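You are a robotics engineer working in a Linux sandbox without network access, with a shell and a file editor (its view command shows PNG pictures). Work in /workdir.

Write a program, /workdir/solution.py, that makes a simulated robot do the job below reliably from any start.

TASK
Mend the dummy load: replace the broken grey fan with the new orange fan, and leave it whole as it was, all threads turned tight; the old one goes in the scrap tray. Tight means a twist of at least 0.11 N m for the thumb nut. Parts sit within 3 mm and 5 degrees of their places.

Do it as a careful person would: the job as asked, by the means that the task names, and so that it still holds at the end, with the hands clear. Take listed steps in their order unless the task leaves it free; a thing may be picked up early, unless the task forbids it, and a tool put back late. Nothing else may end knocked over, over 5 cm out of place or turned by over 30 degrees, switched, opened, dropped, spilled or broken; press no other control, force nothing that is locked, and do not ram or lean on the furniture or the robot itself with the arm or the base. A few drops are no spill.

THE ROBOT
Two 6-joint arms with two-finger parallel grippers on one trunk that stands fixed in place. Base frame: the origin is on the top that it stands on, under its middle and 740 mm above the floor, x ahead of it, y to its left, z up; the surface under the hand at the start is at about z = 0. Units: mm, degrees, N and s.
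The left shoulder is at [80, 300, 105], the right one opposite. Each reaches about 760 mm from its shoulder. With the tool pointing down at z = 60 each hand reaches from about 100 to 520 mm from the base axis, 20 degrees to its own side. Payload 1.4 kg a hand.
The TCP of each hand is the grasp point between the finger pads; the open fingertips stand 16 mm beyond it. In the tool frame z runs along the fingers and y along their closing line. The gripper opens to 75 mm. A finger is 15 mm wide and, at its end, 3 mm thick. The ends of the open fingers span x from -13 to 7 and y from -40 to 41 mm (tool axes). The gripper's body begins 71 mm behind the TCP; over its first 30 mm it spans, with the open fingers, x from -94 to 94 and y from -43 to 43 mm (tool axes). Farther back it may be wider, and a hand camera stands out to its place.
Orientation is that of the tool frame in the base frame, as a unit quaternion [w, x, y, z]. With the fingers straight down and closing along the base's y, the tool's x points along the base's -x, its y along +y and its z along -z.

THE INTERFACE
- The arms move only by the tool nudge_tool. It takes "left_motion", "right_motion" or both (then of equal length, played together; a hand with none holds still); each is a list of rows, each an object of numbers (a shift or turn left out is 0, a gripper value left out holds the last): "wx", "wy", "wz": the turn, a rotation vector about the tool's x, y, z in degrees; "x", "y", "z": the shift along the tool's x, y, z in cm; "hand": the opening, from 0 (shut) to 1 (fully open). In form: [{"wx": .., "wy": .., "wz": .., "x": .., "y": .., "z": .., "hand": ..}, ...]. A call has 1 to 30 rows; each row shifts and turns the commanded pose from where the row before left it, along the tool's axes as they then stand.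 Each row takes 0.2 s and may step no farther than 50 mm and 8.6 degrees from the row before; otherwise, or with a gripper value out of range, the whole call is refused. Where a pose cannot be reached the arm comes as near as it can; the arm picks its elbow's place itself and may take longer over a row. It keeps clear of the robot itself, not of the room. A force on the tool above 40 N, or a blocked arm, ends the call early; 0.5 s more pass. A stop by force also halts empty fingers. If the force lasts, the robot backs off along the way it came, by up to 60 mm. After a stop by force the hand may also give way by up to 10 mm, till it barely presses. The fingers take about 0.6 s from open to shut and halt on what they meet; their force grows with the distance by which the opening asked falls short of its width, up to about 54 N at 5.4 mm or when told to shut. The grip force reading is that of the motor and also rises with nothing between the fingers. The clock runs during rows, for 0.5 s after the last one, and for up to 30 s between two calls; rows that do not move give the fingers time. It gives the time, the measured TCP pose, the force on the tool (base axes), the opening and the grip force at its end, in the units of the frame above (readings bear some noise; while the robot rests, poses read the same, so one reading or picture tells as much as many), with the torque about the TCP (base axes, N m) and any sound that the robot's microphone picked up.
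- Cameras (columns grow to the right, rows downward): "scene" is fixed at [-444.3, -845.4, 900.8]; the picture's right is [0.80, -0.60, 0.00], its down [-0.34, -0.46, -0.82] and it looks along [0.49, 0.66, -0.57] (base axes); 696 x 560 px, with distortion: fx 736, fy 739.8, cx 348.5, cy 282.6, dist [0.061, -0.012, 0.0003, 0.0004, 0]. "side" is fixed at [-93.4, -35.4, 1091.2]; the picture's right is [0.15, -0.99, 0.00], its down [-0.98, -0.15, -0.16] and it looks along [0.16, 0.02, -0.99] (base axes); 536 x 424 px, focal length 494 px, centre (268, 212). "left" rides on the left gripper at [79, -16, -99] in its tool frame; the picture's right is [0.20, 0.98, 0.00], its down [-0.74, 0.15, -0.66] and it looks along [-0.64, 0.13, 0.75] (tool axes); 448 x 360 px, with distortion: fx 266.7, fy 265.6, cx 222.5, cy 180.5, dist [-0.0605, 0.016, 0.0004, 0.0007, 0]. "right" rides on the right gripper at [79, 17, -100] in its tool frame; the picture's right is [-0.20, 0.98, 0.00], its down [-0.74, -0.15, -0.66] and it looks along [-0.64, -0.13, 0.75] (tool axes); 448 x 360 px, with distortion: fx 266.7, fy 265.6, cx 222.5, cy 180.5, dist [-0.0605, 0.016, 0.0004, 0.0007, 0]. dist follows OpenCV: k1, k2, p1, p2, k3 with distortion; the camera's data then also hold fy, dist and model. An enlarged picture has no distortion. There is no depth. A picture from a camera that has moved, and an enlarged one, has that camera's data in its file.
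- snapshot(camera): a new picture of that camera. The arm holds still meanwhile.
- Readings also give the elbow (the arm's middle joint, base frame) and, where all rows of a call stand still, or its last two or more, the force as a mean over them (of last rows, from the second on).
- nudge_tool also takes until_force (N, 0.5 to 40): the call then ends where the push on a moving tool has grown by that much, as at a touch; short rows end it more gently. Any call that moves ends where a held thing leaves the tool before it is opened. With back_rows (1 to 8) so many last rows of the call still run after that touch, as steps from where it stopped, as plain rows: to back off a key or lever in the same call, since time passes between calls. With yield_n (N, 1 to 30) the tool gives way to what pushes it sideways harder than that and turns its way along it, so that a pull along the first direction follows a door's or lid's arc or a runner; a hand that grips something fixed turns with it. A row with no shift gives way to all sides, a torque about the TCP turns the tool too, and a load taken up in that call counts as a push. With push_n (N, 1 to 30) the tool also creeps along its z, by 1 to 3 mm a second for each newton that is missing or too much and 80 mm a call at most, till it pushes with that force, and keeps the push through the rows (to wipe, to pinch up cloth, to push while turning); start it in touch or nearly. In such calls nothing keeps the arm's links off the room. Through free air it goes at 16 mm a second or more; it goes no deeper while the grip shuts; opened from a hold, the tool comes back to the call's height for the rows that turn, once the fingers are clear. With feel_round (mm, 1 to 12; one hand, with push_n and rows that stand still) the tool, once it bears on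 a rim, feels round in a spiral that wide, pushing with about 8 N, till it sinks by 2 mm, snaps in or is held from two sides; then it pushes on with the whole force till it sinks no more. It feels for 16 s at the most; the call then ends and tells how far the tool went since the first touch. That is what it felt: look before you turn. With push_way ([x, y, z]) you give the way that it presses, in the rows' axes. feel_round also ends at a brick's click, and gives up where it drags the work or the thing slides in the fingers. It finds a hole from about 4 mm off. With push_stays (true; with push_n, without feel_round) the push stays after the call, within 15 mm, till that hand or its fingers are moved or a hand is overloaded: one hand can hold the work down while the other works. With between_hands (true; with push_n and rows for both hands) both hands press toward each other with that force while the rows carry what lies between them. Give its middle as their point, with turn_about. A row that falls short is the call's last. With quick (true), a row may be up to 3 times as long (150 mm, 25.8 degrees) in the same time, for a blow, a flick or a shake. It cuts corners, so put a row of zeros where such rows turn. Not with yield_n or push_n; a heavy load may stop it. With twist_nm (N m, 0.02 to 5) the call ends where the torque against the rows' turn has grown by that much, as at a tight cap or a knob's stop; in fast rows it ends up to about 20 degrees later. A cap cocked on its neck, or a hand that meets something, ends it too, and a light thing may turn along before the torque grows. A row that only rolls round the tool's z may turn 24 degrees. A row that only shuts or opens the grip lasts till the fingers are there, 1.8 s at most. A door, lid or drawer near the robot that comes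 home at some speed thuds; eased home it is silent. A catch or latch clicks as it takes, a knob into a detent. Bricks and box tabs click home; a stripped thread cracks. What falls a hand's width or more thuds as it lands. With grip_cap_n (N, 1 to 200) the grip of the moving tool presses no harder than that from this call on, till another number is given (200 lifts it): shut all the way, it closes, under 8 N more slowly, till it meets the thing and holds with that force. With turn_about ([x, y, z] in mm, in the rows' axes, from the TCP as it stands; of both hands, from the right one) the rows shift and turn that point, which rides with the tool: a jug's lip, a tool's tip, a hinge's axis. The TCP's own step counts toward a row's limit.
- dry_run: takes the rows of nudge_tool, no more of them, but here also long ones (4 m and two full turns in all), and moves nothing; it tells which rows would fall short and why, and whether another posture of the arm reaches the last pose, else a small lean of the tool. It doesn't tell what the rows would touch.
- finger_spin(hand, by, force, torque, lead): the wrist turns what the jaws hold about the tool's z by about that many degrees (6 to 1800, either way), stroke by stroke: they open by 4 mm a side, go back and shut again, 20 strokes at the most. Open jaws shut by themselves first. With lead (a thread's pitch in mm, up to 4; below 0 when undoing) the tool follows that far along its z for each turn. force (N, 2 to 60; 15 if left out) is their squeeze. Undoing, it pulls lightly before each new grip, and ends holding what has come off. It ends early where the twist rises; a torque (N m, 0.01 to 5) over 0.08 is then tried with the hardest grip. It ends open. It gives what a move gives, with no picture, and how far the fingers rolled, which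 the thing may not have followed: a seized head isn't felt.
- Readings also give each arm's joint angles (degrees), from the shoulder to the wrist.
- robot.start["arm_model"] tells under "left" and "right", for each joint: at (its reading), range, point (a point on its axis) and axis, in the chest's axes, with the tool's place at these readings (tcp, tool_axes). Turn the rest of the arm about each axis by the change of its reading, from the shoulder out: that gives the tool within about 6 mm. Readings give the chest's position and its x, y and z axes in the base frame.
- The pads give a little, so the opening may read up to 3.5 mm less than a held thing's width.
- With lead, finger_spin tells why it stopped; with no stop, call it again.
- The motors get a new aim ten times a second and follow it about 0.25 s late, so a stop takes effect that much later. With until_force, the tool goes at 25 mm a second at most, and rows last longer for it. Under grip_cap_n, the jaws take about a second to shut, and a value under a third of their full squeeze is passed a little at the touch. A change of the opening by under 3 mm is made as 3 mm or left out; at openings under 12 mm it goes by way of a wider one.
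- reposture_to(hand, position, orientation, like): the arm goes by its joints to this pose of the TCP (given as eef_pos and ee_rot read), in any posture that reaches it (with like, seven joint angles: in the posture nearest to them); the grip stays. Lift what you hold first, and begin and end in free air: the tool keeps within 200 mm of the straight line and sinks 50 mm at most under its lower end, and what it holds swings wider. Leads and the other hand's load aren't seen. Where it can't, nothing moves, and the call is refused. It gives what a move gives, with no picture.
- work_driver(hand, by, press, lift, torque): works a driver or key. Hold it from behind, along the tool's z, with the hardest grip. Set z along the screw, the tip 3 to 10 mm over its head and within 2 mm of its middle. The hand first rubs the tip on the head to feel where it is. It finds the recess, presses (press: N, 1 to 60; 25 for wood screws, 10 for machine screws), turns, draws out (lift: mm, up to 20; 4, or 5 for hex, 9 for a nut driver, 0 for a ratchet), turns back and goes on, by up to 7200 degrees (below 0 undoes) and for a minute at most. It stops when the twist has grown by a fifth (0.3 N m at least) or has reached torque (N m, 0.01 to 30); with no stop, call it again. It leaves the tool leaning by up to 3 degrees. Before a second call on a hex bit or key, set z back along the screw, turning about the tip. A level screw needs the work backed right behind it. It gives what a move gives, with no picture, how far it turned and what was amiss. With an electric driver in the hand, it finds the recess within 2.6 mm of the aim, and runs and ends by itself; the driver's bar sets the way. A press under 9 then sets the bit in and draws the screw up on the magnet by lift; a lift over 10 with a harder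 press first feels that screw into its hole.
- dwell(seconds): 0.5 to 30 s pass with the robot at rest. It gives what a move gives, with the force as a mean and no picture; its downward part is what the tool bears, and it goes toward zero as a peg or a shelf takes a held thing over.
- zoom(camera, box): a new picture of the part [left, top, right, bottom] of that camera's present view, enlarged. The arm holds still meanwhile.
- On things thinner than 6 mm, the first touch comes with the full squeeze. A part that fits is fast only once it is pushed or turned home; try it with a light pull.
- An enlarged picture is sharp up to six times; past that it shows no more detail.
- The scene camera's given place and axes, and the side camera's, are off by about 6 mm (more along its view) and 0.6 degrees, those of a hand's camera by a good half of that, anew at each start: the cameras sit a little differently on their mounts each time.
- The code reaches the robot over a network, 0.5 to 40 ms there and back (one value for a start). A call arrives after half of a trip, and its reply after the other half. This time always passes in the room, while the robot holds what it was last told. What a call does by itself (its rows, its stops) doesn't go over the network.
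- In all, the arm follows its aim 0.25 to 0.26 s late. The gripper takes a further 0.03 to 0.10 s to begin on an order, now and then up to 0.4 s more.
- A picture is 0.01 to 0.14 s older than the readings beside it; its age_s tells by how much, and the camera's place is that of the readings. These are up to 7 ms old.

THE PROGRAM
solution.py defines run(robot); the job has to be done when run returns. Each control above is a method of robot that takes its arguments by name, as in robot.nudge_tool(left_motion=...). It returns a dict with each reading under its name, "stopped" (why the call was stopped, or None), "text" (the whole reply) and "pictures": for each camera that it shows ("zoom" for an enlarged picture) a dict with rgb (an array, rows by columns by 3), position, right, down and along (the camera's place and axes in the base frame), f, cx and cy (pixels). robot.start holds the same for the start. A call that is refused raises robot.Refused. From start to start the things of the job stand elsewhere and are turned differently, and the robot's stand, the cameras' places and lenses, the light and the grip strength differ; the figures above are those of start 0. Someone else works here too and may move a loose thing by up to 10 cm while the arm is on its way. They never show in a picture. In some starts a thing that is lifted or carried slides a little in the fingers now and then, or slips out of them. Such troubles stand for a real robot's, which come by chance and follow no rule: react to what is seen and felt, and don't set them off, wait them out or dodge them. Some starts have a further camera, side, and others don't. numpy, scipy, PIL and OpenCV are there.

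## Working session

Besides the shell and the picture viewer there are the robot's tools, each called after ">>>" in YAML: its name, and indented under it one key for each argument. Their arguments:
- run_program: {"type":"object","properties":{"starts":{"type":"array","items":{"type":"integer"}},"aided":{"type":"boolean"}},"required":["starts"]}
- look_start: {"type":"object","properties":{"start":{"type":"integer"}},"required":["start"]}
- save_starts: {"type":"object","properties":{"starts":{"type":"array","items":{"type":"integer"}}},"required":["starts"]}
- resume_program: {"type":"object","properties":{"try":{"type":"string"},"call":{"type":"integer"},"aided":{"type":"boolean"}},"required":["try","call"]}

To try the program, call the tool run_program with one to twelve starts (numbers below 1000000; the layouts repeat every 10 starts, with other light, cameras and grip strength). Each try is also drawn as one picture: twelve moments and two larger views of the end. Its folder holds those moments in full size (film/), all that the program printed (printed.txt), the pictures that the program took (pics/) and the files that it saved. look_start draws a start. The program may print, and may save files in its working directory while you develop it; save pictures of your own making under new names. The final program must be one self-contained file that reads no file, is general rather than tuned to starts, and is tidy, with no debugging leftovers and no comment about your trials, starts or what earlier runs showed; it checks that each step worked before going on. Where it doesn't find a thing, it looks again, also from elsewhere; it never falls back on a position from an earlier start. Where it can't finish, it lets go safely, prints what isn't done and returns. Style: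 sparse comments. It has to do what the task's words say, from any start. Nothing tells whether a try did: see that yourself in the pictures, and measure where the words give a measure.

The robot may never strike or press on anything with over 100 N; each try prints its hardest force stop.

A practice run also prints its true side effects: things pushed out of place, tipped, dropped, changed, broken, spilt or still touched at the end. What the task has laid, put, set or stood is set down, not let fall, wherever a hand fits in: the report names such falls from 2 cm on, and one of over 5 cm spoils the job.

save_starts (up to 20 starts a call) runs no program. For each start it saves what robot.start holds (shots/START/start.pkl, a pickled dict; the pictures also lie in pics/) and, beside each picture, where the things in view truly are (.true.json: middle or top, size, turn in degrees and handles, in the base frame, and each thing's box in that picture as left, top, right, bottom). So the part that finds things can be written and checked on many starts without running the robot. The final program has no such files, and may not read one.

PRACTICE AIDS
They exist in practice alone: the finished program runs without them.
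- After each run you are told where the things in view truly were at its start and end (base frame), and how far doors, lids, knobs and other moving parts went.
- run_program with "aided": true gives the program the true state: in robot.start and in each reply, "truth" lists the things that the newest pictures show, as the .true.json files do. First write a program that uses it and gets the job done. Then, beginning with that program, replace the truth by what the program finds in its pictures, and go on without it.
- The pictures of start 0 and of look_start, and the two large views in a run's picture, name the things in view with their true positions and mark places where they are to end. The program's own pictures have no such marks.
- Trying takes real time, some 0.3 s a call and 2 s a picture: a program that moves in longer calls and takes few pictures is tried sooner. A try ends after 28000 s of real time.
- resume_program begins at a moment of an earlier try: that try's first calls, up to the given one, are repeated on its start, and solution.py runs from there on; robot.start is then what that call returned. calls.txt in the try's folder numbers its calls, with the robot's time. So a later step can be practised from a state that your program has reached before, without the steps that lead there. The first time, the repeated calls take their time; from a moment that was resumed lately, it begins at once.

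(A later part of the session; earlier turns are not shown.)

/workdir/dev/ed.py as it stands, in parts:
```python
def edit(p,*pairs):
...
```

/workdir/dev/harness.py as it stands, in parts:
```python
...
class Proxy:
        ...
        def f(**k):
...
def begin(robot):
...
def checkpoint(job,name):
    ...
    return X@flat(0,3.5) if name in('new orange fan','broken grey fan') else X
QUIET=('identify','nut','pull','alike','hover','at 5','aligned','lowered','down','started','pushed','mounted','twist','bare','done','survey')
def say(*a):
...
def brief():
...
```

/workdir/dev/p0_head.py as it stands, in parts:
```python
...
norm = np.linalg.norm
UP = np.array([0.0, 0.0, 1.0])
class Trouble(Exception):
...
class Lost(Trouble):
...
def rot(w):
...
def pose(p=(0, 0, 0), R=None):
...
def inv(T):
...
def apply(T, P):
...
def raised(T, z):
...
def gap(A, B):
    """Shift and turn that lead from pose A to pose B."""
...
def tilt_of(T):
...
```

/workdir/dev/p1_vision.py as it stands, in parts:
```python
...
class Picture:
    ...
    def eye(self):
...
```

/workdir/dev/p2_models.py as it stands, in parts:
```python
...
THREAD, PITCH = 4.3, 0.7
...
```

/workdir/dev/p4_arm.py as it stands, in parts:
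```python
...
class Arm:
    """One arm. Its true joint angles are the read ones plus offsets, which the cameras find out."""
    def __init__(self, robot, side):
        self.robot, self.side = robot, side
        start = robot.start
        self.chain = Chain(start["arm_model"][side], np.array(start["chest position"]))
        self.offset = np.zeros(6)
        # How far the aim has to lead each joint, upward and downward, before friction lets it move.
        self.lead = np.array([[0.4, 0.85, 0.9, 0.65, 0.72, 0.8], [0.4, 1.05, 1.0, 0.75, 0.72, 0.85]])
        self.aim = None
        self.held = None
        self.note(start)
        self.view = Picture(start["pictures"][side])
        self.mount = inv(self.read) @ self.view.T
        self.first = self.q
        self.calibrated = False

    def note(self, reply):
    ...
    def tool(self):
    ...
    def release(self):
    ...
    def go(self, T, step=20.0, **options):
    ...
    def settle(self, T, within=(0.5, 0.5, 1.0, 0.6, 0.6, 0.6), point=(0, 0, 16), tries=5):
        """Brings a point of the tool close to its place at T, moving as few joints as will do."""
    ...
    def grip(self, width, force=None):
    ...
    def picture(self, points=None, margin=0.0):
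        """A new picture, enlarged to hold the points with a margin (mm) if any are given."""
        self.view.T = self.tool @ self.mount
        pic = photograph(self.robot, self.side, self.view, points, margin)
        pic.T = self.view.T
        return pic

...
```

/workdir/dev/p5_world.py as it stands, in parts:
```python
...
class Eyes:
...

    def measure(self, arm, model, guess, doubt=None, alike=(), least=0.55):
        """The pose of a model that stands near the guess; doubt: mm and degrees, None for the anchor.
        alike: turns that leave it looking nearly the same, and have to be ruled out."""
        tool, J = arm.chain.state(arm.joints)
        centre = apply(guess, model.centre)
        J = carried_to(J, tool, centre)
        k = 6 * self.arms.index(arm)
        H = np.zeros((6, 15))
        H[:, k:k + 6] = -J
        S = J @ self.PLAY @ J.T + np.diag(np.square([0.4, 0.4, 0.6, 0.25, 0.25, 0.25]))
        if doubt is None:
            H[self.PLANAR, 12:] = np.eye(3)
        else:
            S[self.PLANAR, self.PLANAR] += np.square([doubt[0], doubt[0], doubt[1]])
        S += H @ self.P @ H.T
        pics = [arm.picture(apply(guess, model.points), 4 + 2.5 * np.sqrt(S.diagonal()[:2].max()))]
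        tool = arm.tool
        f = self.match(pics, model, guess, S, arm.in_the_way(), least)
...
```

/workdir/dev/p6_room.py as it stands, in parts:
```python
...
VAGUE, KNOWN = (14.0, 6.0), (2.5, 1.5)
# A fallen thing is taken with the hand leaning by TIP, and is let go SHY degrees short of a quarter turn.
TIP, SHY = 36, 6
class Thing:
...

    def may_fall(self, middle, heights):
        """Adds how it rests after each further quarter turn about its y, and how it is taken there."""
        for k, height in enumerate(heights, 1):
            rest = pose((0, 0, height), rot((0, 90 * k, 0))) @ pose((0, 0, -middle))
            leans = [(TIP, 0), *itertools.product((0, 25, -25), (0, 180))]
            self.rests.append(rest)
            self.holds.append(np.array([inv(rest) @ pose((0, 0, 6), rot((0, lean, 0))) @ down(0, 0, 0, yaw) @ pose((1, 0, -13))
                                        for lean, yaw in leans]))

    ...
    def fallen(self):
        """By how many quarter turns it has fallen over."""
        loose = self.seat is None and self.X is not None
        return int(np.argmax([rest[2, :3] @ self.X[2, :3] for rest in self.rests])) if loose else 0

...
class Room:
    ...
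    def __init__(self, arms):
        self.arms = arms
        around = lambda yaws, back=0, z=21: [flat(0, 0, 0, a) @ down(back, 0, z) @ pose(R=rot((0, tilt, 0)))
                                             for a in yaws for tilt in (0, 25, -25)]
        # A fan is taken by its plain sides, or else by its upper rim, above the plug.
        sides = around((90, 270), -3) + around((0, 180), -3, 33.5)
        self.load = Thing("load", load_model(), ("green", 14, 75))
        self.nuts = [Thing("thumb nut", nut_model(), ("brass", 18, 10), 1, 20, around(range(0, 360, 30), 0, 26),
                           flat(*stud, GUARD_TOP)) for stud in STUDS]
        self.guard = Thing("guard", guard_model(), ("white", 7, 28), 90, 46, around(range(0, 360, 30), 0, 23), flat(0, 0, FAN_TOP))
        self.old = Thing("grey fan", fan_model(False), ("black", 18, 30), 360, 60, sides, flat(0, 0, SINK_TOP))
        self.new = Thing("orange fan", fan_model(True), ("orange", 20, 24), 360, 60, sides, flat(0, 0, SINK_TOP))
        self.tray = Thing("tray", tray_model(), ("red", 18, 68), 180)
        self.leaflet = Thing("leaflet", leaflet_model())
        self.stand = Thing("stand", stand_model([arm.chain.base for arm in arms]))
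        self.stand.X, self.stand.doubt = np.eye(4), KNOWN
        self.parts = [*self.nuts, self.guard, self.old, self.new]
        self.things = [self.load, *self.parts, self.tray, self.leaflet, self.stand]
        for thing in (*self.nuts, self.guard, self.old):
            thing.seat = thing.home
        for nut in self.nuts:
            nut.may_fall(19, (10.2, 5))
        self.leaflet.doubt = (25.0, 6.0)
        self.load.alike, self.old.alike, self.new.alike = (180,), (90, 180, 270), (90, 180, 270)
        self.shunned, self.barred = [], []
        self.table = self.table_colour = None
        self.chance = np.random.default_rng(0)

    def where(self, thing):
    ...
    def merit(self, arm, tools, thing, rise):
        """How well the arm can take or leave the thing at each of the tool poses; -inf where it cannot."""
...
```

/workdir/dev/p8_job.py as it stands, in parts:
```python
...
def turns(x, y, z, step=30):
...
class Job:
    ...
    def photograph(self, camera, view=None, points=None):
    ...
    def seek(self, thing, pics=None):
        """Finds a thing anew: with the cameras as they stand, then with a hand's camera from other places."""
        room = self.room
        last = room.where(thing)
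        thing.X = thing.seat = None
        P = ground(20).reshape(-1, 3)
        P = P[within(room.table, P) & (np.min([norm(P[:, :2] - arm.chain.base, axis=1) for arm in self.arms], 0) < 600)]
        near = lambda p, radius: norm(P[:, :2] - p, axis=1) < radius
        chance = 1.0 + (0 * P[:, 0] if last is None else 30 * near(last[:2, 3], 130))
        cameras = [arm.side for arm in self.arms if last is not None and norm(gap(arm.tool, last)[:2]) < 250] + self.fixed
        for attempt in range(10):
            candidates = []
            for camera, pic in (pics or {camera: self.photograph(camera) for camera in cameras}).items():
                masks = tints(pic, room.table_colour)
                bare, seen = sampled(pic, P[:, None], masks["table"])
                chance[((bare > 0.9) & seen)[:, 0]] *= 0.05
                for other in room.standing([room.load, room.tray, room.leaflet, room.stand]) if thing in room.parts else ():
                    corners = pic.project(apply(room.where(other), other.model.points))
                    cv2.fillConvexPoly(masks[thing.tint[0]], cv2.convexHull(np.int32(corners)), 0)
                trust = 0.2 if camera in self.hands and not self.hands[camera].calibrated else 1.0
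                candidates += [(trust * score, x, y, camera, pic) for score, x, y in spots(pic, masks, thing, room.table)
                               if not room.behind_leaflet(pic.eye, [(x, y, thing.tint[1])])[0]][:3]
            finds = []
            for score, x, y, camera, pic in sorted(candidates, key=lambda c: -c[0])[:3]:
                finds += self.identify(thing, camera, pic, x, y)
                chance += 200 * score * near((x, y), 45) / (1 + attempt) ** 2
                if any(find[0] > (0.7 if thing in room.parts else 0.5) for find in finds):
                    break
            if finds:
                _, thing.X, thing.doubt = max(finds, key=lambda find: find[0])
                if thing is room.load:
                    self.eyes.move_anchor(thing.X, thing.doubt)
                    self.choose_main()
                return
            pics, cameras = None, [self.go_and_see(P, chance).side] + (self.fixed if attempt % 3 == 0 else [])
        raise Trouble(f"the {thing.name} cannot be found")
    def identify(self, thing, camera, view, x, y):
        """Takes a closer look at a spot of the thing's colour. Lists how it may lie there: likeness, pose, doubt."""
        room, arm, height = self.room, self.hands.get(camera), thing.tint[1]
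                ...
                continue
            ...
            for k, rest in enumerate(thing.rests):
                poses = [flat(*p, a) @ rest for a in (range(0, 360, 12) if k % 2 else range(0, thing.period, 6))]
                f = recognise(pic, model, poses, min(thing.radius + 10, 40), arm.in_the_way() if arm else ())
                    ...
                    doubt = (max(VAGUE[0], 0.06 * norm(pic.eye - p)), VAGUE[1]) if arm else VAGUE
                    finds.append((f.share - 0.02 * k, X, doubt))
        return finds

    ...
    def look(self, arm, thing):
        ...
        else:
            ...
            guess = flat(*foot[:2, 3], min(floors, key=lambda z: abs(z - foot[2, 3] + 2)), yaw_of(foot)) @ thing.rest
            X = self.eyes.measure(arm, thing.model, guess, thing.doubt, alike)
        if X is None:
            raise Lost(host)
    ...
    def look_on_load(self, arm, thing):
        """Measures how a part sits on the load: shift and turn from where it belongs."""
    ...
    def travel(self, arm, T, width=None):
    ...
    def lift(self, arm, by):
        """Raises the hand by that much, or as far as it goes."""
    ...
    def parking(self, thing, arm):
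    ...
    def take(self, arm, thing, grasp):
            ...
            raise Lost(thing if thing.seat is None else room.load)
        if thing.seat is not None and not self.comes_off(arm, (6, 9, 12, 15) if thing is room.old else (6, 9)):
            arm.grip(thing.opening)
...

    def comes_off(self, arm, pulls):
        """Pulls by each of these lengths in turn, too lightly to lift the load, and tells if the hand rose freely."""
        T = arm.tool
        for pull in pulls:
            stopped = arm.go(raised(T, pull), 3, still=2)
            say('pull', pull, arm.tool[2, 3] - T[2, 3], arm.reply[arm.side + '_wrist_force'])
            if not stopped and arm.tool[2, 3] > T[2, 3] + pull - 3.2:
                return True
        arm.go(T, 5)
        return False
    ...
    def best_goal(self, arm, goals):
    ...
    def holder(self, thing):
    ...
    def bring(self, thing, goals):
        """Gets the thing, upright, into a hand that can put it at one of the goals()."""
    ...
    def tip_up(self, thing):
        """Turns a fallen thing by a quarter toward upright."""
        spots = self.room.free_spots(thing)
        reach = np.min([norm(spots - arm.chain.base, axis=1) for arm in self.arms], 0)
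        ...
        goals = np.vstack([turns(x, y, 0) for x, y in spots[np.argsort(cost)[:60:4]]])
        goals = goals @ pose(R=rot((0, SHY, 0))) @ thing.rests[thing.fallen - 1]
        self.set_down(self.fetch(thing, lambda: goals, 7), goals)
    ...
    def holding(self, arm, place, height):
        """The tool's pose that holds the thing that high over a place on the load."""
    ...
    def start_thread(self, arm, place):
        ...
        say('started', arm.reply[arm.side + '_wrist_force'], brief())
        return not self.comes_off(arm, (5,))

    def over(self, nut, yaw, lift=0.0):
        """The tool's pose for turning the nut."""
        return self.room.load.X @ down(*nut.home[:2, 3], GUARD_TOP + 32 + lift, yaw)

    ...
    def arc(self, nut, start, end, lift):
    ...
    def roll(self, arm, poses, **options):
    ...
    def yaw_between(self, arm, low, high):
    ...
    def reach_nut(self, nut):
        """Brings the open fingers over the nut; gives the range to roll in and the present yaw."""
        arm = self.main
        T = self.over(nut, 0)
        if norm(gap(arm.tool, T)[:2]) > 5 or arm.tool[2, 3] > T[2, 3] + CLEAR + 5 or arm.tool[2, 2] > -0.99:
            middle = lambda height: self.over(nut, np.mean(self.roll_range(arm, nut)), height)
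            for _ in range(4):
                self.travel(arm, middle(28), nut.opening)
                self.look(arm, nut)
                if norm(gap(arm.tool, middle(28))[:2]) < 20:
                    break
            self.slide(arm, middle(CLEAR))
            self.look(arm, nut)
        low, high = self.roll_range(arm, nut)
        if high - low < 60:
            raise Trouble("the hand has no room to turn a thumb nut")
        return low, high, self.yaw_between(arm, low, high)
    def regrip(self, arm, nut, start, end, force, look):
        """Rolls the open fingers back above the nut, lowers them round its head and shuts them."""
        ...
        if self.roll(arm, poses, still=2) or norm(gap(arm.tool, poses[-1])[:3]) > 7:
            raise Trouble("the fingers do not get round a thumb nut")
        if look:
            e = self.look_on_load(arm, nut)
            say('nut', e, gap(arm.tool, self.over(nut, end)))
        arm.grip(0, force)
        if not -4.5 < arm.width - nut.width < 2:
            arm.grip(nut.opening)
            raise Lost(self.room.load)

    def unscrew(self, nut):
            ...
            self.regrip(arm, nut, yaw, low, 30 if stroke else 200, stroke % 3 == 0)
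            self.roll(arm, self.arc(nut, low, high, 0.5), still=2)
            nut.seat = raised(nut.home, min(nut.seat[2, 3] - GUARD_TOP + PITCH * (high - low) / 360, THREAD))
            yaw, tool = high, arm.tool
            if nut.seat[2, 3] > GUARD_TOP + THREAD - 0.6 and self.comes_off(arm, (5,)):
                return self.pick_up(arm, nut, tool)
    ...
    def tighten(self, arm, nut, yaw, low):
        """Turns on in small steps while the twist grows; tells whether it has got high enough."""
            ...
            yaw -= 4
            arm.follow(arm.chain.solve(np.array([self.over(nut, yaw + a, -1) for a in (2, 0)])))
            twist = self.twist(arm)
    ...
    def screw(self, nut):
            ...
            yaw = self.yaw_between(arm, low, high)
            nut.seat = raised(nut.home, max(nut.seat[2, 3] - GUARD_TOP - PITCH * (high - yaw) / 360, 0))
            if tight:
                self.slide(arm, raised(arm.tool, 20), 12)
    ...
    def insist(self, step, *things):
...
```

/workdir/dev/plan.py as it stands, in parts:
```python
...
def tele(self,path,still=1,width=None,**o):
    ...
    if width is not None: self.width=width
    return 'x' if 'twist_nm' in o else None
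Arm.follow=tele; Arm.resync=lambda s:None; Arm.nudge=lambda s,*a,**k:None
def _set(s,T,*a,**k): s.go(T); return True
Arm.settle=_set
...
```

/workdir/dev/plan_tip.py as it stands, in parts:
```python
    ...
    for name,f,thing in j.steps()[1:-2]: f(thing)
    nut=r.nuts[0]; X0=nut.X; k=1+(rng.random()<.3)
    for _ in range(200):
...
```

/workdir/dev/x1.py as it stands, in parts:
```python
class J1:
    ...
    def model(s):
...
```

```bash
cd /workdir; for n in 0 1 2 3 4 5 6 7 8 9; do echo -n "5$n: "; grep -E "^  nut " runs/023_start5$n/moves.txt | sed 's/.*\] \[//; s/\]//' | awk '{printf "%.1f ",$3}'; echo; done;  for n in 0 1 2 3 4 5 6 7 8 9; do echo -n "5$n: "; grep -E "^  nut " runs/023_start5$n/moves.txt | sed 's/.*\] \[//; s/\]//' | awk '{printf "%.1f ",sqrt($1*$1+$2*$2)}'; echo; done; dev/log 023_start54 122 140 240 | grep -v "^ 0"; dev/log 023_start54 339 355 240
```

```text
50: 0.5 1.3 1.1 1.6 0.1 -1.2 -1.3 0.4 0.5 -0.2 -1.6 -0.9 0.0 
51: 0.9 1.0 2.5 1.8 2.8 2.3 2.1 2.6 1.4 2.7 1.4 -0.8 0.9 0.3 0.3 
52: -0.2 0.2 0.7 1.8 1.4 2.0 1.1 1.1 2.0 2.2 1.6 1.0 2.7 2.5 1.6 2.1 
53: 0.5 3.0 2.2 1.6 1.6 1.9 0.8 0.8 1.8 1.2 2.5 1.0 3.8 1.2 -0.1 1.2 
54: -0.5 0.9 0.7 0.9 0.2 0.2 0.5 2.2 1.1 1.7 
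55: 1.4 1.4 2.4 1.6 2.0 1.7 2.2 1.2 -0.3 -0.0 1.7 0.8 2.5 
56: 0.5 1.1 1.9 2.2 1.0 -0.0 0.2 -1.3 1.2 2.2 1.5 1.0 2.3 -0.2 0.9 
57: 1.8 1.9 3.4 0.8 1.1 1.4 2.4 0.4 0.4 1.2 -0.8 0.2 -0.7 
58: 1.7 2.4 2.6 -0.7 -0.7 -1.7 1.4 2.0 1.7 2.5 -0.8 0.2 -1.6 
59: 1.6 1.2 1.4 0.1 -0.4 0.5 0.9 1.8 1.6 1.0 1.3 
50: 3.7 0.6 1.5 2.0 2.0 1.5 0.5 0.6 1.2 2.8 1.9 0.4 0.7 
51: 1.5 1.7 1.2 2.1 3.4 2.1 0.4 1.6 1.6 4.2 0.8 1.2 1.1 2.5 0.1 
52: 1.2 1.1 0.8 1.3 2.3 1.1 0.2 2.0 1.4 2.8 0.5 1.8 4.2 3.5 0.6 0.5 
53: 4.0 1.4 2.2 1.5 2.2 1.6 0.5 2.5 1.4 1.1 2.0 1.1 2.8 2.8 2.2 2.3 
54: 2.4 1.1 1.4 1.4 2.0 3.7 4.4 1.1 0.8 0.6 
55: 1.6 0.7 0.9 0.9 1.8 0.6 1.9 0.2 1.1 1.9 0.9 1.9 0.6 
56: 1.6 0.6 0.5 0.8 1.8 1.4 1.1 1.6 0.8 1.7 1.4 1.9 1.5 1.1 0.9 
57: 2.3 1.5 1.7 1.6 1.2 1.0 1.0 2.2 0.6 1.1 2.3 0.3 1.1 
58: 5.1 1.3 0.2 0.7 1.1 0.8 0.6 0.7 0.8 1.3 1.1 0.2 0.9 
59: 3.2 1.2 1.5 0.8 1.6 2.0 1.1 1.2 0.9 1.8 0.1 
#122 t=227.8 left rows=17 {'quick': True} p=[357.7, 359.2, 106.1] F=[1.2, -0.2, 1.4] Mz=0.04 w=35.2 g=0.0
 nut [-0.04 -0.22 4.84 0.11 -0.05 -0.03] [-3.98 1.86 0.45 0.36 0.21 0.14]
#125 t=229.5 left rows=1 {'grip_cap_n': 30} p=[354.0, 360.3, 105.4] F=[-1.3, -0.6, 3.0] Mz=-0.01 w=19.1 g=27.9
#126 t=232.7 left rows=13 {'quick': True} p=[352.4, 359.9, 106.8] F=[1.1, 0.5, 0.4] Mz=-0.04 w=19.1 g=27.3
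#127 t=234.0 left rows=4 p=[354.6, 360.7, 114.8] F=[-1.9, -1.0, -2.5] Mz=0.01 w=19.1 g=27.7
 pull 5 8.0898311345602 [-1.9, -1.0, -2.5]
#128 t=235.1 left rows=3 p=[354.3, 360.7, 123.4] F=[-1.0, 0.5, -2.1] Mz=0.0 w=19.1 g=27.6
#130 t=240.4 left rows=28 p=[303.9, 442.6, 113.7] F=[1.0, -0.2, 1.8] Mz=-0.01 w=0.0 g=16.7 {'stopped': 'stopped in row 22 (left hand): the held thing left the tool; the commanded pose is now the measured one', 'heard': 'thud'}
 TROUBLE Lost('the thumb nut is not where it was') Traceback (most recent call last):
 stopped = self.nudge(rows[i:i + 30], **options)
 dum[332,332,41]y-169t0 ora[140,47,13]y89t0 fan[332,332,81]y-169t0 thu[270,488,9]y66t75 thu[237,458,12]y135t0 gre[332,335,61]y-169t0 scr[446,518,14]y-133t0
#131 t=241.1 reposture_to left rows=0 p=[304.4, 442.6, 113.6] F=[-0.3, -0.1, -0.2] Mz=-0.02 w=0.0 g=16.7
#132 t=242.5 left rows=4 p=[303.8, 442.6, 138.5] F=[-2.2, -1.8, -2.2] Mz=0.0 w=0.0 g=16.3
 identify thumb nut scene [275. 515. 0.] 0 0.2958405332066391 118 [271.62 517.56 0. ] 5.7013987125906365
 identify thumb nut scene [275. 515. 0.] 1 0.6842741548357443 94 [257.71 512.4 10.2 ] -48.64017693648923
 identify thumb nut scene [275. 515. 0.] 2 0.30873875292331276 88 [260.39 499.87 24. ] 0.7785723590756308
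 identify thumb nut left [270. 485. 0.] 0 0.31825417461492705 99 [270.38 485.7 0. ] 2.158725070336083
 identify thumb nut left [270. 485. 0.] 1 0.40083817662058974 88 [258.73 489.04 10.2 ] -12.533065793578553
 identify thumb nut left [270. 485. 0.] 2 0.3503911638385423 56 [272.75 492.43 24. ] -2.666535533797238
 identify thumb nut side [260. 480. 0.] 0 0.33506882412079075 87 [266.03 478.44 0. ] 0.17352654916119836
 identify thumb nut side [260. 480. 0.] 1 0.7285866525745187 89 [246.41 485.73 10.2 ] -21.603538961456618
 identify thumb nut side [260. 480. 0.] 2 0.35932148459217406 42 [258.79 480.71 24. ] 0.6668094976447
 done take off thumb nut 2 dum[332,332,41]y-169t0 ora[140,47,13]y89t0 fan[332,332,81]y-169t0 thu[270,488,9]y66t75 thu[237,458,12]y135t0 gre[332,335,61]y-169t0 scr[446,518,14]y-133t0
#139 t=249.6 left rows=12 p=[334.3, 332.4, 130.3] F=[1.9, 0.3, 1.5] Mz=-0.03 w=60.9 g=0.1
#340 t=547.4 left rows=24 p=[257.4, 482.8, 59.5] F=[1.1, 0.0, 0.6] Mz=0.03 w=35.0 g=0.1
 0341_083_measure share=0.40 n=88 d=[15.21 8.53 -0.19 -0.01 -0.01 1.84] 
 TROUBLE Lost('the thumb nut is not where it was') Traceback (most recent call last):
 if norm(gap(X, self.look(arm, thing)) / (12, 12, 12, 20, 20, 10)) > 1:
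 dum[332,332,41]y-169t0 ora[331,335,61]y-169t0 fan[332,332,81]y-79t0 thu[270,488,9]y66t75 thu[312,302,88]y106t0 gre[431,510,17]y-163t0 scr[446,518,14]y-133t0
#342 t=548.7 left rows=1 p=[258.4, 482.8, 58.9] F=[0.6, 0.0, 1.2] Mz=-0.04 w=44.9 g=0.0
#343 t=550.0 left rows=4 p=[258.0, 482.4, 94.9] F=[0.2, 0.2, -1.3] Mz=0.06 w=44.9 g=0.0
 identify thumb nut scene [275. 515. 0.] 0 0.2694593800097249 118 [276.99 523.94 0. ] -0.2893652997918017
 identify thumb nut scene [275. 515. 0.] 1 0.6842590700275597 94 [257.66 512.31 10.2 ] -48.66389159914204
 identify thumb nut scene [275. 515. 0.] 2 0.2906522970780781 89 [260.15 500.25 24. ] 2.438041512399135
 identify thumb nut scene [245. 170. 0.] 0 0.3400200822793613 120 [245.68 170. 0. ] 1.0794186517812443
 identify thumb nut scene [245. 170. 0.] 1 0.5019321716210011 54 [247.04 172.99 10.2 ] -107.86611236375613
 identify thumb nut scene [245. 170. 0.] 2 0.44215714235488845 91 [261.45 188.71 24. ] 1.4263062152696824
 identify thumb nut scene [312.1 326.61 76. ] 0 0.716685751698111 121 [312. 326.38 76. ] 4.84833941173803
 identify thumb nut scene [312.1 326.61 76. ] 1 0.40466843579675327 54 [312.54 331.49 86.2 ] -107.91977581109995
 identify thumb nut scene [312.1 326.61 76. ] 2 0.4062804073439329 91 [317.69 339.33 100. ] 0.14788438503084927
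 identify thumb nut scene [322.7 351.34 88. ] 0 0.5135974680773117 121 [324.4 355.35 88. ] -3.8107506790726964
 identify thumb nut scene [322.7 351.34 88. ] 1 0.3707215541324848 56 [327.31 355.21 98.2 ] -120.00157341077968
 identify thumb nut scene [322.7 351.34 88. ] 2 0.5612779717460158 92 [309.6 320.35 112. ] -3.3051578904454706
 TROUBLE Trouble('no hand can bring the thumb nut to its place') Traceback (most recent call last):
 between = self.relay(thing, goals())
 dum[332,332,41]y-169t0 ora[331,335,61]y-169t0 fan[332,332,81]y-79t0 thu[270,488,9]y66t75 thu[312,302,88]y106t0 gre[431,510,17]y-163t0 scr[446,518,14]y-133t0
#351 t=556.9 left rows=1 p=[258.0, 482.6, 96.7] F=[0.5, 0.4, -2.3] Mz=-0.02 w=55.0 g=0.1
#352 t=558.4 left rows=4 p=[257.9, 482.3, 131.5] F=[0.3, -0.7, -1.8] Mz=0.0 w=55.0 g=0.0
 TROUBLE Trouble('no hand can bring the thumb nut to its place') Traceback (most recent call last):
 between = self.relay(thing, goals())
 dum[332,332,41]y-169t0 ora[331,335,61]y-169t0 fan[332,332,81]y-79t0 thu[270,488,9]y66t75 thu[312,302,88]y106t0 gre[431,510,17]y-163t0 scr[446,518,14]y-133t0
#353 t=560.5 left rows=1 p=[257.8, 482.2, 133.7] F=[0.2, -0.6, -1.7] Mz=0.0 w=64.9 g=0.1
#354 t=561.5 left rows=2 p=[257.6, 482.1, 139.4] F=[-2.9, -1.9, -1.8] Mz=0.01 w=64.9 g=0.0
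 TROUBLE Trouble('no hand can bring the thumb nut to its place') Traceback (most recent call last):
 between = self.relay(thing, goals())
 dum[332,332,41]y-169t0 ora[331,335,61]y-169t0 fan[332,332,81]y-79t0 thu[270,488,9]y66t75 thu[312,302,88]y106t0 gre[431,510,17]y-163t0 scr[446,518,14]y-133t0
 TROUBLE Trouble('no hand can bring the thumb nut to its place') Traceback (most recent call last):
 between = self.relay(thing, goals())
 dum[332,332,41]y-169t0 ora[331,335,61]y-169t0 fan[332,332,81]y-79t0 thu[270,488,9]y66t75 thu[312,302,88]y106t0 gre[431,510,17]y-163t0 scr[446,518,14]y-133t0
 TROUBLE Trouble('no hand can bring the thumb nut to its place') Traceback (most recent call last):
 between = self.relay(thing, goals())
 dum[332,332,41]y-169t0 ora[331,335,61]y-169t0 fan[332,332,81]y-79t0 thu[270,488,9]y66t75 thu[312,302,88]y106t0 gre[431,510,17]y-163t0 scr[446,518,14]y-133t0
 TROUBLE Trouble('no hand can bring the thumb nut to its place') Traceback (most recent call last):
 between = self.relay(thing, goals())
 dum[332,332,41]y-169t0 ora[331,335,61]y-169t0 fan[332,332,81]y-79t0 thu[270,488,9]y66t75 thu[312,302,88]y106t0 gre[431,510,17]y-163t0 scr[446,518,14]y-133t0
 FAILED Traceback (most recent call last):
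 between = self.relay(thing, goals())
#355 t=569.0 left rows=11 p=[261.7, 421.2, 154.2] F=[-0.6, 0.3, -2.3] Mz=-0.06 w=64.9 g=0.1
```

```bash
cd /workdir/dev && python3 - <<'EOF'
from ed import edit
edit('p4_arm.py',
("        self.mount = inv(self.read) @ self.view.T\n","        self.mount = self.given = inv(self.read) @ self.view.T\n"),
('''        self.view.T = self.tool @ self.mount
        pic = photograph(self.robot, self.side, self.view, points, margin)
        pic.T = self.view.T
''','''        for _ in range(4):
            self.view.T = self.tool @ self.mount
            pic = photograph(self.robot, self.side, self.view, points, margin)
            crept = norm(pic.eye - (self.read @ self.given)[:3, 3])
            say('crept', crept)
            if crept < 0.6:
                break
            self.note(self.robot.dwell(seconds=0.5))
        pic.T = self.view.T
'''))
edit('harness.py',("QUIET=('identify',","QUIET=('crept','grip','identify',"))
edit('p6_room.py',
('''    def may_fall(self, middle, heights):
        """Adds how it rests after each further quarter turn about its y, and how it is taken there."""
        for k, height in enumerate(heights, 1):
            rest = pose((0, 0, height), rot((0, 90 * k, 0))) @ pose((0, 0, -middle))
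''','''    def may_fall(self, tilts):
        """Adds how it rests when it has fallen over by each of these angles, and how it is taken there."""
        for tilt in tilts:
            rest = pose(R=rot((0, tilt, 0))) @ pose(-self.model.centre)
            rest = raised(rest, -apply(rest, self.model.points)[:, 2].min())
'''),
('''        """By how many quarter turns it has fallen over."""''','''        """Which of its rests it is in; 0 is upright."""'''),
("nut.may_fall(19, (10.2, 5))","nut.may_fall((76, 90, 180))"),
("around(range(0, 360, 30), 0, 26)","around(range(0, 360, 30), 0, 30)"),
("# A fallen thing is taken with the hand leaning by TIP, and is let go SHY degrees short of a quarter turn.","# A fallen thing is taken with the hand leaning by TIP, and is let go SHY degrees short of its next rest."))
edit('p5_world.py',
('''doubt: mm and degrees, None for the anchor.
        alike: turns that leave it looking nearly the same, and have to be ruled out."""''','''doubt: mm and degrees, None for the anchor.
        alike: turns that leave it looking nearly the same, and have to be ruled out. lean: doubt about its tilt."""'''),
("def measure(self, arm, model, guess, doubt=None, alike=(), least=0.55):","def measure(self, arm, model, guess, doubt=None, alike=(), least=0.55, lean=0.25):"),
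("np.diag(np.square([0.4, 0.4, 0.6, 0.25, 0.25, 0.25]))","np.diag(np.square([0.4, 0.4, 0.6, lean, lean, 0.25]))"))
edit('p8_job.py',
# seek
('''        last = room.where(thing)
        thing.X = thing.seat = None
''','''        last = room.where(thing)
        thing.X = thing.seat = None
        strayed = last is not None and thing in room.parts
'''),
("                trust = 0.2 if camera in self.hands and not self.hands[camera].calibrated else 1.0\n",
 "                trust = 1.0 if camera in self.fixed else 10.0 if self.hands[camera].calibrated else 0.2\n"),
('''[:3]:
                finds += self.identify(thing, camera, pic, x, y)
                chance += 200 * score * near((x, y), 45) / (1 + attempt) ** 2
''','''[:3 + 2 * strayed]:
                likely = self.identify(thing, camera, pic, x, y)
                if camera in self.fixed:
                    chance += 200 * (score + 0.5 * bool(likely)) * near((x, y), 45) / (1 + attempt) ** 2
                # A stray part may lie anyhow; only a hand's camera shows that well enough.
                finds += [] if strayed and camera in self.fixed else likely
'''),
("(range(0, 360, 12) if k % 2 else range(0, thing.period, 6))","(range(0, thing.period, 6) if abs(rest[2, 2]) > 0.9 else range(0, 360, 12))"),
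("finds.append((f.share - 0.02 * k, X, doubt))","finds.append((f.share - 0.02 * bool(k), X, doubt))"),
("            X = self.eyes.measure(arm, thing.model, guess, thing.doubt, alike)\n","            X = self.eyes.measure(arm, thing.model, guess, thing.doubt, alike, lean=8 if thing.fallen else 0.25)\n"),
# pulls
("not self.comes_off(arm, (6, 9, 12, 15) if thing is room.old else (6, 9)):","not self.comes_off(arm, 18 if thing is room.old else 8):"),
('''    def comes_off(self, arm, pulls):
        """Pulls by each of these lengths in turn, too lightly to lift the load, and tells if the hand rose freely."""
        T = arm.tool
        for pull in pulls:
            stopped = arm.go(raised(T, pull), 3, still=2)
            say('pull', pull, arm.tool[2, 3] - T[2, 3], arm.reply[arm.side + '_wrist_force'])
            if not stopped and arm.tool[2, 3] > T[2, 3] + pull - 3.2:
                return True
''','''    def comes_off(self, arm, most=6):
        """Pulls ever harder, up to about that force (N), and tells if the hand rose freely."""
        T = arm.tool
        for pull in range(5, 18, 3):
            stopped = arm.go(raised(T, pull), 3, still=2)
            force = -arm.reply[arm.side + "_wrist_force"][2]
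            say('pull', pull, arm.tool[2, 3] - T[2, 3], arm.reply[arm.side + '_wrist_force'])
            if not stopped and force < 6 and arm.tool[2, 3] > T[2, 3] + 2.5:
                return True
            if stopped or force > most:
                break
'''),
("return not self.comes_off(arm, (5,))","return not self.comes_off(arm)"),
("and self.comes_off(arm, (5,)):","and self.comes_off(arm):"),
# tip up
('''        """Turns a fallen thing by a quarter toward upright."""
        spots''','''        """Turns a fallen thing upright; one that is upside down, onto its side."""
        inverted = thing.rest[2, 2] < -0.9
        if inverted and not self.holder(thing):
            spins = thing.X @ turns(0, 0, 0)
            merits = [self.merits(thing, X[None]).max(0) for X in spins]
            thing.X = spins[np.argmax([max(merit[0] + 10, merit.max()) for merit in merits])]
        spots'''),
("@ thing.rests[thing.fallen - 1]","@ thing.rests[thing.fallen - 1 if inverted else 0]"),
# strokes
("GUARD_TOP + 32 + lift","GUARD_TOP + 34 + lift"),
('''            raise Trouble("the fingers do not get round a thumb nut")
        if look:
            e = self.look_on_load(arm, nut)
            say('nut', e, gap(arm.tool, self.over(nut, end)))
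''','''            raise Trouble("the fingers do not get round a thumb nut")
        if look:
            e = self.look_on_load(arm, nut)
            say('nut', e, gap(arm.tool, self.over(nut, end)))
        # The fingertips have to stay clear of the guard's dome.
        arm.settle(self.over(nut, end), (3.5, 3.5, 1.4, 3, 3, 5), tries=3)
        say('grip', gap(arm.tool, self.over(nut, end)))
'''),
('''            self.roll(arm, self.arc(nut, low, high, 0.5), still=2)
''','''            if self.roll(arm, self.arc(nut, low, high, 0.5), still=2, twist_nm=0.3 if stroke else 0.5):
                arm.grip(nut.opening)
                raise Trouble("a thumb nut does not turn")
'''),
("self.over(nut, yaw + a, -1) for a in (2, 0)","self.over(nut, yaw + a) for a in (2, 0)"),
('''        arm = self.main
        low, high, yaw = self.reach_nut(nut)
        for stroke in range(25):
            self.regrip(arm, nut, yaw, high, 20, stroke % 3 == 0)
            stopped = self.roll(arm, self.arc(nut, high, low, -1.5), twist_nm=0.12)
            tight = stopped and self.tighten(arm, nut, self.yaw_between(arm, low, high), low)
''','''        """Turns the nut till it is tight, as felt twice with the wrist at different rolls."""
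        arm = self.main
        low, high, yaw = self.reach_nut(nut)
        tight = 0
        for stroke in range(30):
            start = high if not tight or yaw < (low + high) / 2 else (low + yaw) / 2
            self.regrip(arm, nut, yaw, start, 20, stroke % 3 == 0)
            stopped = tight or self.roll(arm, self.arc(nut, start, low, -0.5), twist_nm=0.12)
            tight = tight + 1 if stopped and self.tighten(arm, nut, self.yaw_between(arm, low, high), low) else 0
'''),
("PITCH * (high - yaw) / 360, 0))\n            if tight:","PITCH * (start - yaw) / 360, 0))\n            if tight == 2:"),
)
EOF
cd /workdir; sed -i 's/k=1+(rng.random()<.3)/k=rng.integers(1,4)/' dev/plan_tip.py; (dev/mk dev/plan_tip.py 0 1 > /tmp/pa.txt 2>&1 &  dev/mk dev/plan.py 0 > /tmp/pb.txt 2>&1; wait); cat /tmp/pa.txt /tmp/pb.txt | cut -c1-250
```

```text
Traceback (most recent call last):
  File "/tmp/run_6564.py", line 2026, in <module>
    for name,f,thing in j.steps()[1:-2]: f(thing)
                                         ~^^^^^^^
  File "/tmp/run_6564.py", line 1889, in take_off
    self.unscrew(nut)
    ~~~~~~~~~~~~^^^^^
  File "<string>", line 28, in unscrew
  File "/tmp/run_6564.py", line 1827, in unscrew
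    raise Trouble("a thumb nut does not turn")
Trouble: a thumb nut does not turn
0 0 0s main=l [240, 248] (c-4) FAIL take_off a thumb nut does not turn load [172. 105.] new [  24.83 -117.52] tray [209. 352.]
0 1 0s main=l [240, 248] FAIL take_off a thumb nut does not turn load [171.  69.] new [ 103.25 -151.68] tray [236. 324.]
0 2 0s main=l [240, 240] FAIL take_off a thumb nut does not turn load [190.  20.] new [232.39 251.45] tray [ 277. -204.]
0 3 0s main=l [240, 248] FAIL take_off a thumb nut does not turn load [342. 303.] new [131.91  29.64] tray [436. 555.]
0 4 0s main=l [248, 240] FAIL take_off a thumb nut does not turn load [332. 331.] new [136.5   47.06] tray [446. 518.]
0 5 0s main=l [240, 240] FAIL take_off a thumb nut does not turn load [338. 317.] new [210.04  91.9 ] tray [491. 497.]
0 6 0s main=r [240, 240] FAIL take_off a thumb nut does not turn load [170. -21.] new [ 241.36 -317.91] tray [256. 260.]
0 7 0s main=l [240, 248] FAIL take_off a thumb nut does not turn load [325. 254.] new [101.75  76.69] tray [384. 493.]
0 8 0s main=r [248, 248] (c-13) FAIL take_off a thumb nut does not turn load [ 184. -133.] new [257.8   53.42] tray [172. 184.]
0 9 0s main=l [248, 248] (c-19) FAIL take_off a thumb nut does not turn load [167. 124.] new [184.41 -76.12] tray [219. 392.]
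```

```bash
cd /workdir; sed -i "s/return 'x' if 'twist_nm' in o else None/return 'x' if o.get('twist_nm',1)<.2 else None/; s/^def _set(s,T,\*a,\*\*k): s.go(T); return True/def _set(s,T,*a,**k): s.go(T); return True\nclass _Z(dict):\n    def __missing__(s,k): return [0,0,0]\nArm.reply=property(lambda s:_Z(),lambda s,v:None)/" dev/plan.py; (dev/mk dev/plan_tip.py 0 1 > /tmp/pa.txt 2>&1 &  dev/mk dev/plan.py 0 > /tmp/pb.txt 2>&1; wait); cat /tmp/pa.txt /tmp/pb.txt | cut -c1-250
```

```text
0 0 4s k3 at [248.  36.] gap 11 r:thumb/f175 rest:l267,419 (c5) @195,-28 [k2 tilt6 z-0.0 lean48] l:thumb/f167 rest:r267,-419 @180,-39 [k2 tilt0 z-0.0 lean0] l:thumb/f174 @137,-16 [k0 tilt6 z-0.0 lean48] l:thumbf120 (c8) s203
0 1 4s k2 at [306. 116.] gap 13 l:thumb/f103 (c-4) @280,166 [k2 tilt0 z-0.0 lean25] l:thumb/f93 @255,-40 [k0 tilt6 z-0.0 lean48] l:thumbf165 (c8) s174
0 2 3s k3 at [252. 164.] gap 19 l:thumb/f86 @275,411 [k2 tilt6 z-0.0 lean48] l:thumb/f85 @279,400 [k2 tilt0 z-0.0 lean0] l:thumb/f103 @237,556 [k0 tilt6 z-0.0 lean48] l:thumbf163 (o22) (c8) s174
0 3 3s k3 at [183. 222.] gap 62 l:thumb/f27 (o22) @250,59 [k2 tilt6 z-0.0 lean48] l:thumb/f167 @240,60 [k2 tilt0 z-0.0 lean0] l:thumb/f116 (o17) @235,59 [k0 tilt6 z-0.0 lean48] l:thumbf115 (o24) (c8) s195
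0 4 4s k3 at [275. 443.] gap 22 l:thumb/f127 (o117) (o117) @88,64 [k2 tilt6 z-0.0 lean48] l:thumb/f76 (o48) (c3) @83,77 [k2 tilt0 z-0.0 lean25] l:thumb/f48 (o55) (c5) (o115) (c4) @197,-36 [k0 tilt6 z-0.0 lean48] l:thumbf138 rest:r237,-268 (o15) (o37)
0 5 3s k3 at [263. 422.] gap 17 l:thumb/f110 (o95) (o95) @311,495 [k2 tilt6 z-0.0 lean48] l:thumb/f121 (o34) @279,480 [k2 tilt0 z-0.0 lean0] l:thumb/f116 (o24) @316,497 [k0 tilt6 z-0.0 lean48] l:thumbf118 (c8) s202
0 6 2s k2 at [ 251. -151.] gap 38 r:thumb/f89 @280,-161 [k2 tilt0 z-0.0 lean0] r:thumb/f88 (o21) (c7) @277,-143 [k0 tilt6 z-0.0 lean48] r:thumbf109 (c8) s175
0 7 4s k3 at [276. 159.] gap 10 l:thumb/f109 @250,39 [k2 tilt6 z-0.0 lean48] r:thumb/f166 rest:l267,419 
   from [ 301. -243.  179.] [stand 44 ball 50 all 30 q [ 10. -21. 112.  61.  87.  10.]]
   to [259.  40.  59.] [leaflet -8 ball 36 all -8 q [54. 34. 76. 71. 90. 54.]]
 FAIL the arm finds no free way
0 8 2s k3 at [332. -95.] gap 2 r:thumb/f153 (c-6) (o34) (c-1) @311,-324 [k2 tilt6 z-0.0 lean48] r:thumb/f46 (c4) (c6) @276,-314 [k2 tilt0 z-0.0 lean25] r:thumb/f102 @316,-477 [k0 tilt6 z-0.0 lean48] r:thumbf112 (c8) s181
0 9 1s k2 at [207. 232.] gap 3 FAIL no hand can bring the thumb nut to its place
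1 0 4s k3 at [294.  70.] gap 51 l:thumb/f167 @280,101 [k3 tilt0 z-0.0 lean0] l:thumb/f95 @280,89 [k2 tilt6 z-0.0 lean48] l:thumb/f133 @279,221 [k2 tilt0 z-0.0 lean0] l:thumb/f94 @279,104 [k0 tilt6 z-0.0 lean48] l:thumbf124 (c8) s203
1 1 1s k1 at [255. 209.] gap 36 l:thumb/f53 @218,501 [k0 tilt6 z-0.0 lean45] l:thumbf68 (c8) s174
1 2 1s k2 at [297. 148.] gap 56 l:thumb/f58 @296,142 [k0 tilt6 z-0.0 lean48] l:thumbf96 (c8) s174
1 3 1s k2 at [170. 149.] gap 55 r:thumb/f181 @140,35 [k0 tilt6 z-0.0 lean48] l:thumbf87 rest:r237,-268 (c8) s195
1 4 2s k3 at [287. 420.] gap 17 l:thumb/f123 (o88) (o103) @271,175 [k2 tilt6 z-0.0 lean48] l:thumb/f119 (o91) (c-2) (o51) (c5) @236,137 [k0 tilt6 z-0.0 lean48] l:thumbf92 (o23) (c8) s188
1 5 2s k1 at [193. 391.] gap 68 l:thumb/f23 (o42) (o43) @240,378 [k1 tilt0 z-0.0 lean0] l:thumb/f71 (o33) (o33) @316,478 [k0 tilt6 z-0.0 lean45] l:thumbf125 (o17) (c8) s202
1 6 2s k2 at [ 213. -177.] gap 6 r:thumb/f4 (c8) @260,-239 [k2 tilt0 z-0.0 lean0] r:thumb/f58 @315,-420 [k0 tilt6 z-0.0 lean48] r:thumbf95 (c8) s175
1 7 1s k1 at [219. 138.] gap 57 l:thumb/f75 (o20) @239,21 [k0 tilt6 z-0.0 lean34] l:thumbf121 (c8) s202
1 8 1s k1 at [ 309. -148.] gap 9 FAIL no hand can bring the thumb nut to its place
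1 9 2s k2 at [297. 219.] gap 10 l:thumb/f47 (c-14) @259,186 [k2 tilt0 z-0.0 lean25] l:thumb/f67 (c2) (o35) (c6) @376,357 [k0 tilt6 z-0.0 lean48] l:thumbf134 (c8) s195
0 0 5s main=l [240, 248] (c-4) @280,99 @279,160 l:guardf50 @379,379 l:grey f83 (c4) @207,349 r:orang/^f18 @122,-61 l:orangf153 rest:r267,-419 l:guardf122 l:thumbf124 (c8) s203 l:thumbf102 (c8) s175
0 1 5s main=l [240, 248] (c7) @259,159 @280,100 l:guardf72 @219,499 l:grey f101 (c4) @237,304 l:orang/^f174 (c-6) @97,500 l:orang^f47 l:guardf67 l:thumbf90 (c8) s174 l:thumbf124 (c8) s188
0 2 4s main=l [240, 240] @279,120 @219,140 l:guardf115 @219,399 r:grey f130 (c4) @285,-204 l:orangf36 l:guardf51 l:thumbf96 (c8) s174 l:thumbf84 (c8) s195
0 3 4s main=l [240, 248] (o41) @220,180 (o41) (o20) @279,440 l:guardf91 @279,99 l:grey f93 (c4) @428,535 l:orangf134 @138,22 l:orang^f129 l:guardf137 l:thumbf50 (o24) (o24) (c8) s195 l:thumbf66 (c8) s188
0 4 4s main=l [248, 240] (o29) @259,460 @319,439 l:guardf83 (o50) @139,-79 l:grey f119 (o55) (c4) @431,502 l:orangf115 (o48) l:guardf166 (o57) (o52) l:thumbf61 (c8) s188 l:thumbf102 (o29) (c8) s181
0 5 3s main=l [240, 240] (o24) @219,419 (o24) @300,179 l:guardf80 @299,479 l:grey f82 (c4) @483,502 l:orang^f102 l:guardf115 l:thumbf63 (o42) (o42) (c8) s202 l:thumbf97 (c8) s189
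0 6 3s main=r [240, 240] @259,-120 @219,-200 r:guardf96 @319,-439 l:grey f161 (c4) @253,258 r:orangf44 r:guardf101 r:thumbf75 (c8) s175 r:thumbf46 (c8) s195
0 7 3s main=l [240, 248] @219,120 (o21) @239,379 l:guardf75 @239,0 l:grey f76 (c4) @363,488 l:orang^f41 l:guardf130 l:thumbf45 (c8) s202 l:thumbf46 (c8) s188
0 8 4s main=r [248, 248] (c-13) @279,-80 @259,-240 r:guardf47 @239,-360 r:grey f37 rest:l267,419 (c4) @169,167 r:orangf166 r:guardf47 r:thumbf133 (c8) s181 r:thumbf47 (c8) s196
0 9 4s main=l [248, 248] (c-19) @239,199 @280,100 l:guardf59 @360,360 l:grey f52 (c5) (c8) @218,407 l:orangf165 l:guardf124 (c5) l:thumbf58 (c8) s195 l:thumbf125 (c8) s182
```

```bash
cd /workdir; cat > dev/x8.py <<'EOF'
# deliberate drops, to practise the recovery
DROP=[None]; RNG=[None]
_nudge=Arm.nudge
def nudge(self,rows,**o):
    if DROP[0] is not None and self.held and len(rows)>=6 and sys._getframe(3).f_code.co_name=='travel':
        k=int(np.clip(len(rows)*DROP[0],1,len(rows)-2)); DROP[0]=None
        rows=rows[:k+3]; rows[k]['hand']=min(1,(self.held.width+14)/75)
        _nudge(self,rows,**o); self.aim=None; t=self.release(); self.note(self.robot.dwell(seconds=1))
        print(f'\n#{PROXY.n} DROP {t.name} at {t.X[:3,3].round()}',end=' '); raise Lost(t)
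    return _nudge(self,rows,**o)
Arm.nudge=nudge
_seek=Job.seek
def seek(s,thing,pics=None):
    _seek(s,thing,pics)
    if pics is None:
        key={'thumb nut':'thumb nut','guard':'white fan guard','grey fan':'broken grey fan','orange fan':'new orange fan'}.get(thing.name)
        print(f'#{PROXY.n} found k{thing.fallen} {apply(thing.X,thing.model.centre).round()} tilt {tilt_of(thing.X):.0f} truth',[(t['centre'],t['tilt']) for t in PROXY.truth if t['name']==key and 'centre' in t],end=' ')
Job.seek=seek
def cycle(j,thing):
    r=j.room
    places=thing.home@(turns(0,0,THREAD) if thing in r.nuts else np.eye(4)[None])
    arm=j.bring(thing,lambda:r.load.X@places)
    return arm,places
def run(robot):
    W=time.time(); robot=begin(robot); j=Job(robot); r=j.room
    rng=np.random.default_rng(int(robot.start['left_wrist_force'][0]*10+robot.start['left_eef_pos'][0]*10+1000))
    j.insist(j.survey); nut=r.nuts[0]
    j.insist(j.unscrew,nut)
    for n in range(5):
        DROP[0]=rng.uniform(.45,.85)
        def away():
            if DROP[0] is None: return
            arm=j.holder(nut); j.lift(arm,125-arm.tool[2,3]); 
            j.travel(arm,raised(j.best_goal(arm,j.parking(nut,arm))@inv(nut.in_hand),70))
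        def both():
            away(); arm,places=cycle(j,nut); j.travel(arm,j.holding(arm,places[j.room.merit(arm,r.load.X@places@inv(nut.in_hand),nut,12).argmax()],25))
        try: j.insist(both); print(f'#{PROXY.n} OK t={PROXY.t:.0f}',end=' ')
        except Exception as e: print('GAVE UP',repr(e),brief()); checkpoint(j,'end'); break
    for arm in j.arms: j.insist(j.withdraw,arm)
    print(f'wall {time.time()-W:.0f}')
EOF
dev/build dev/x8.py
```

```text
(no output)
```

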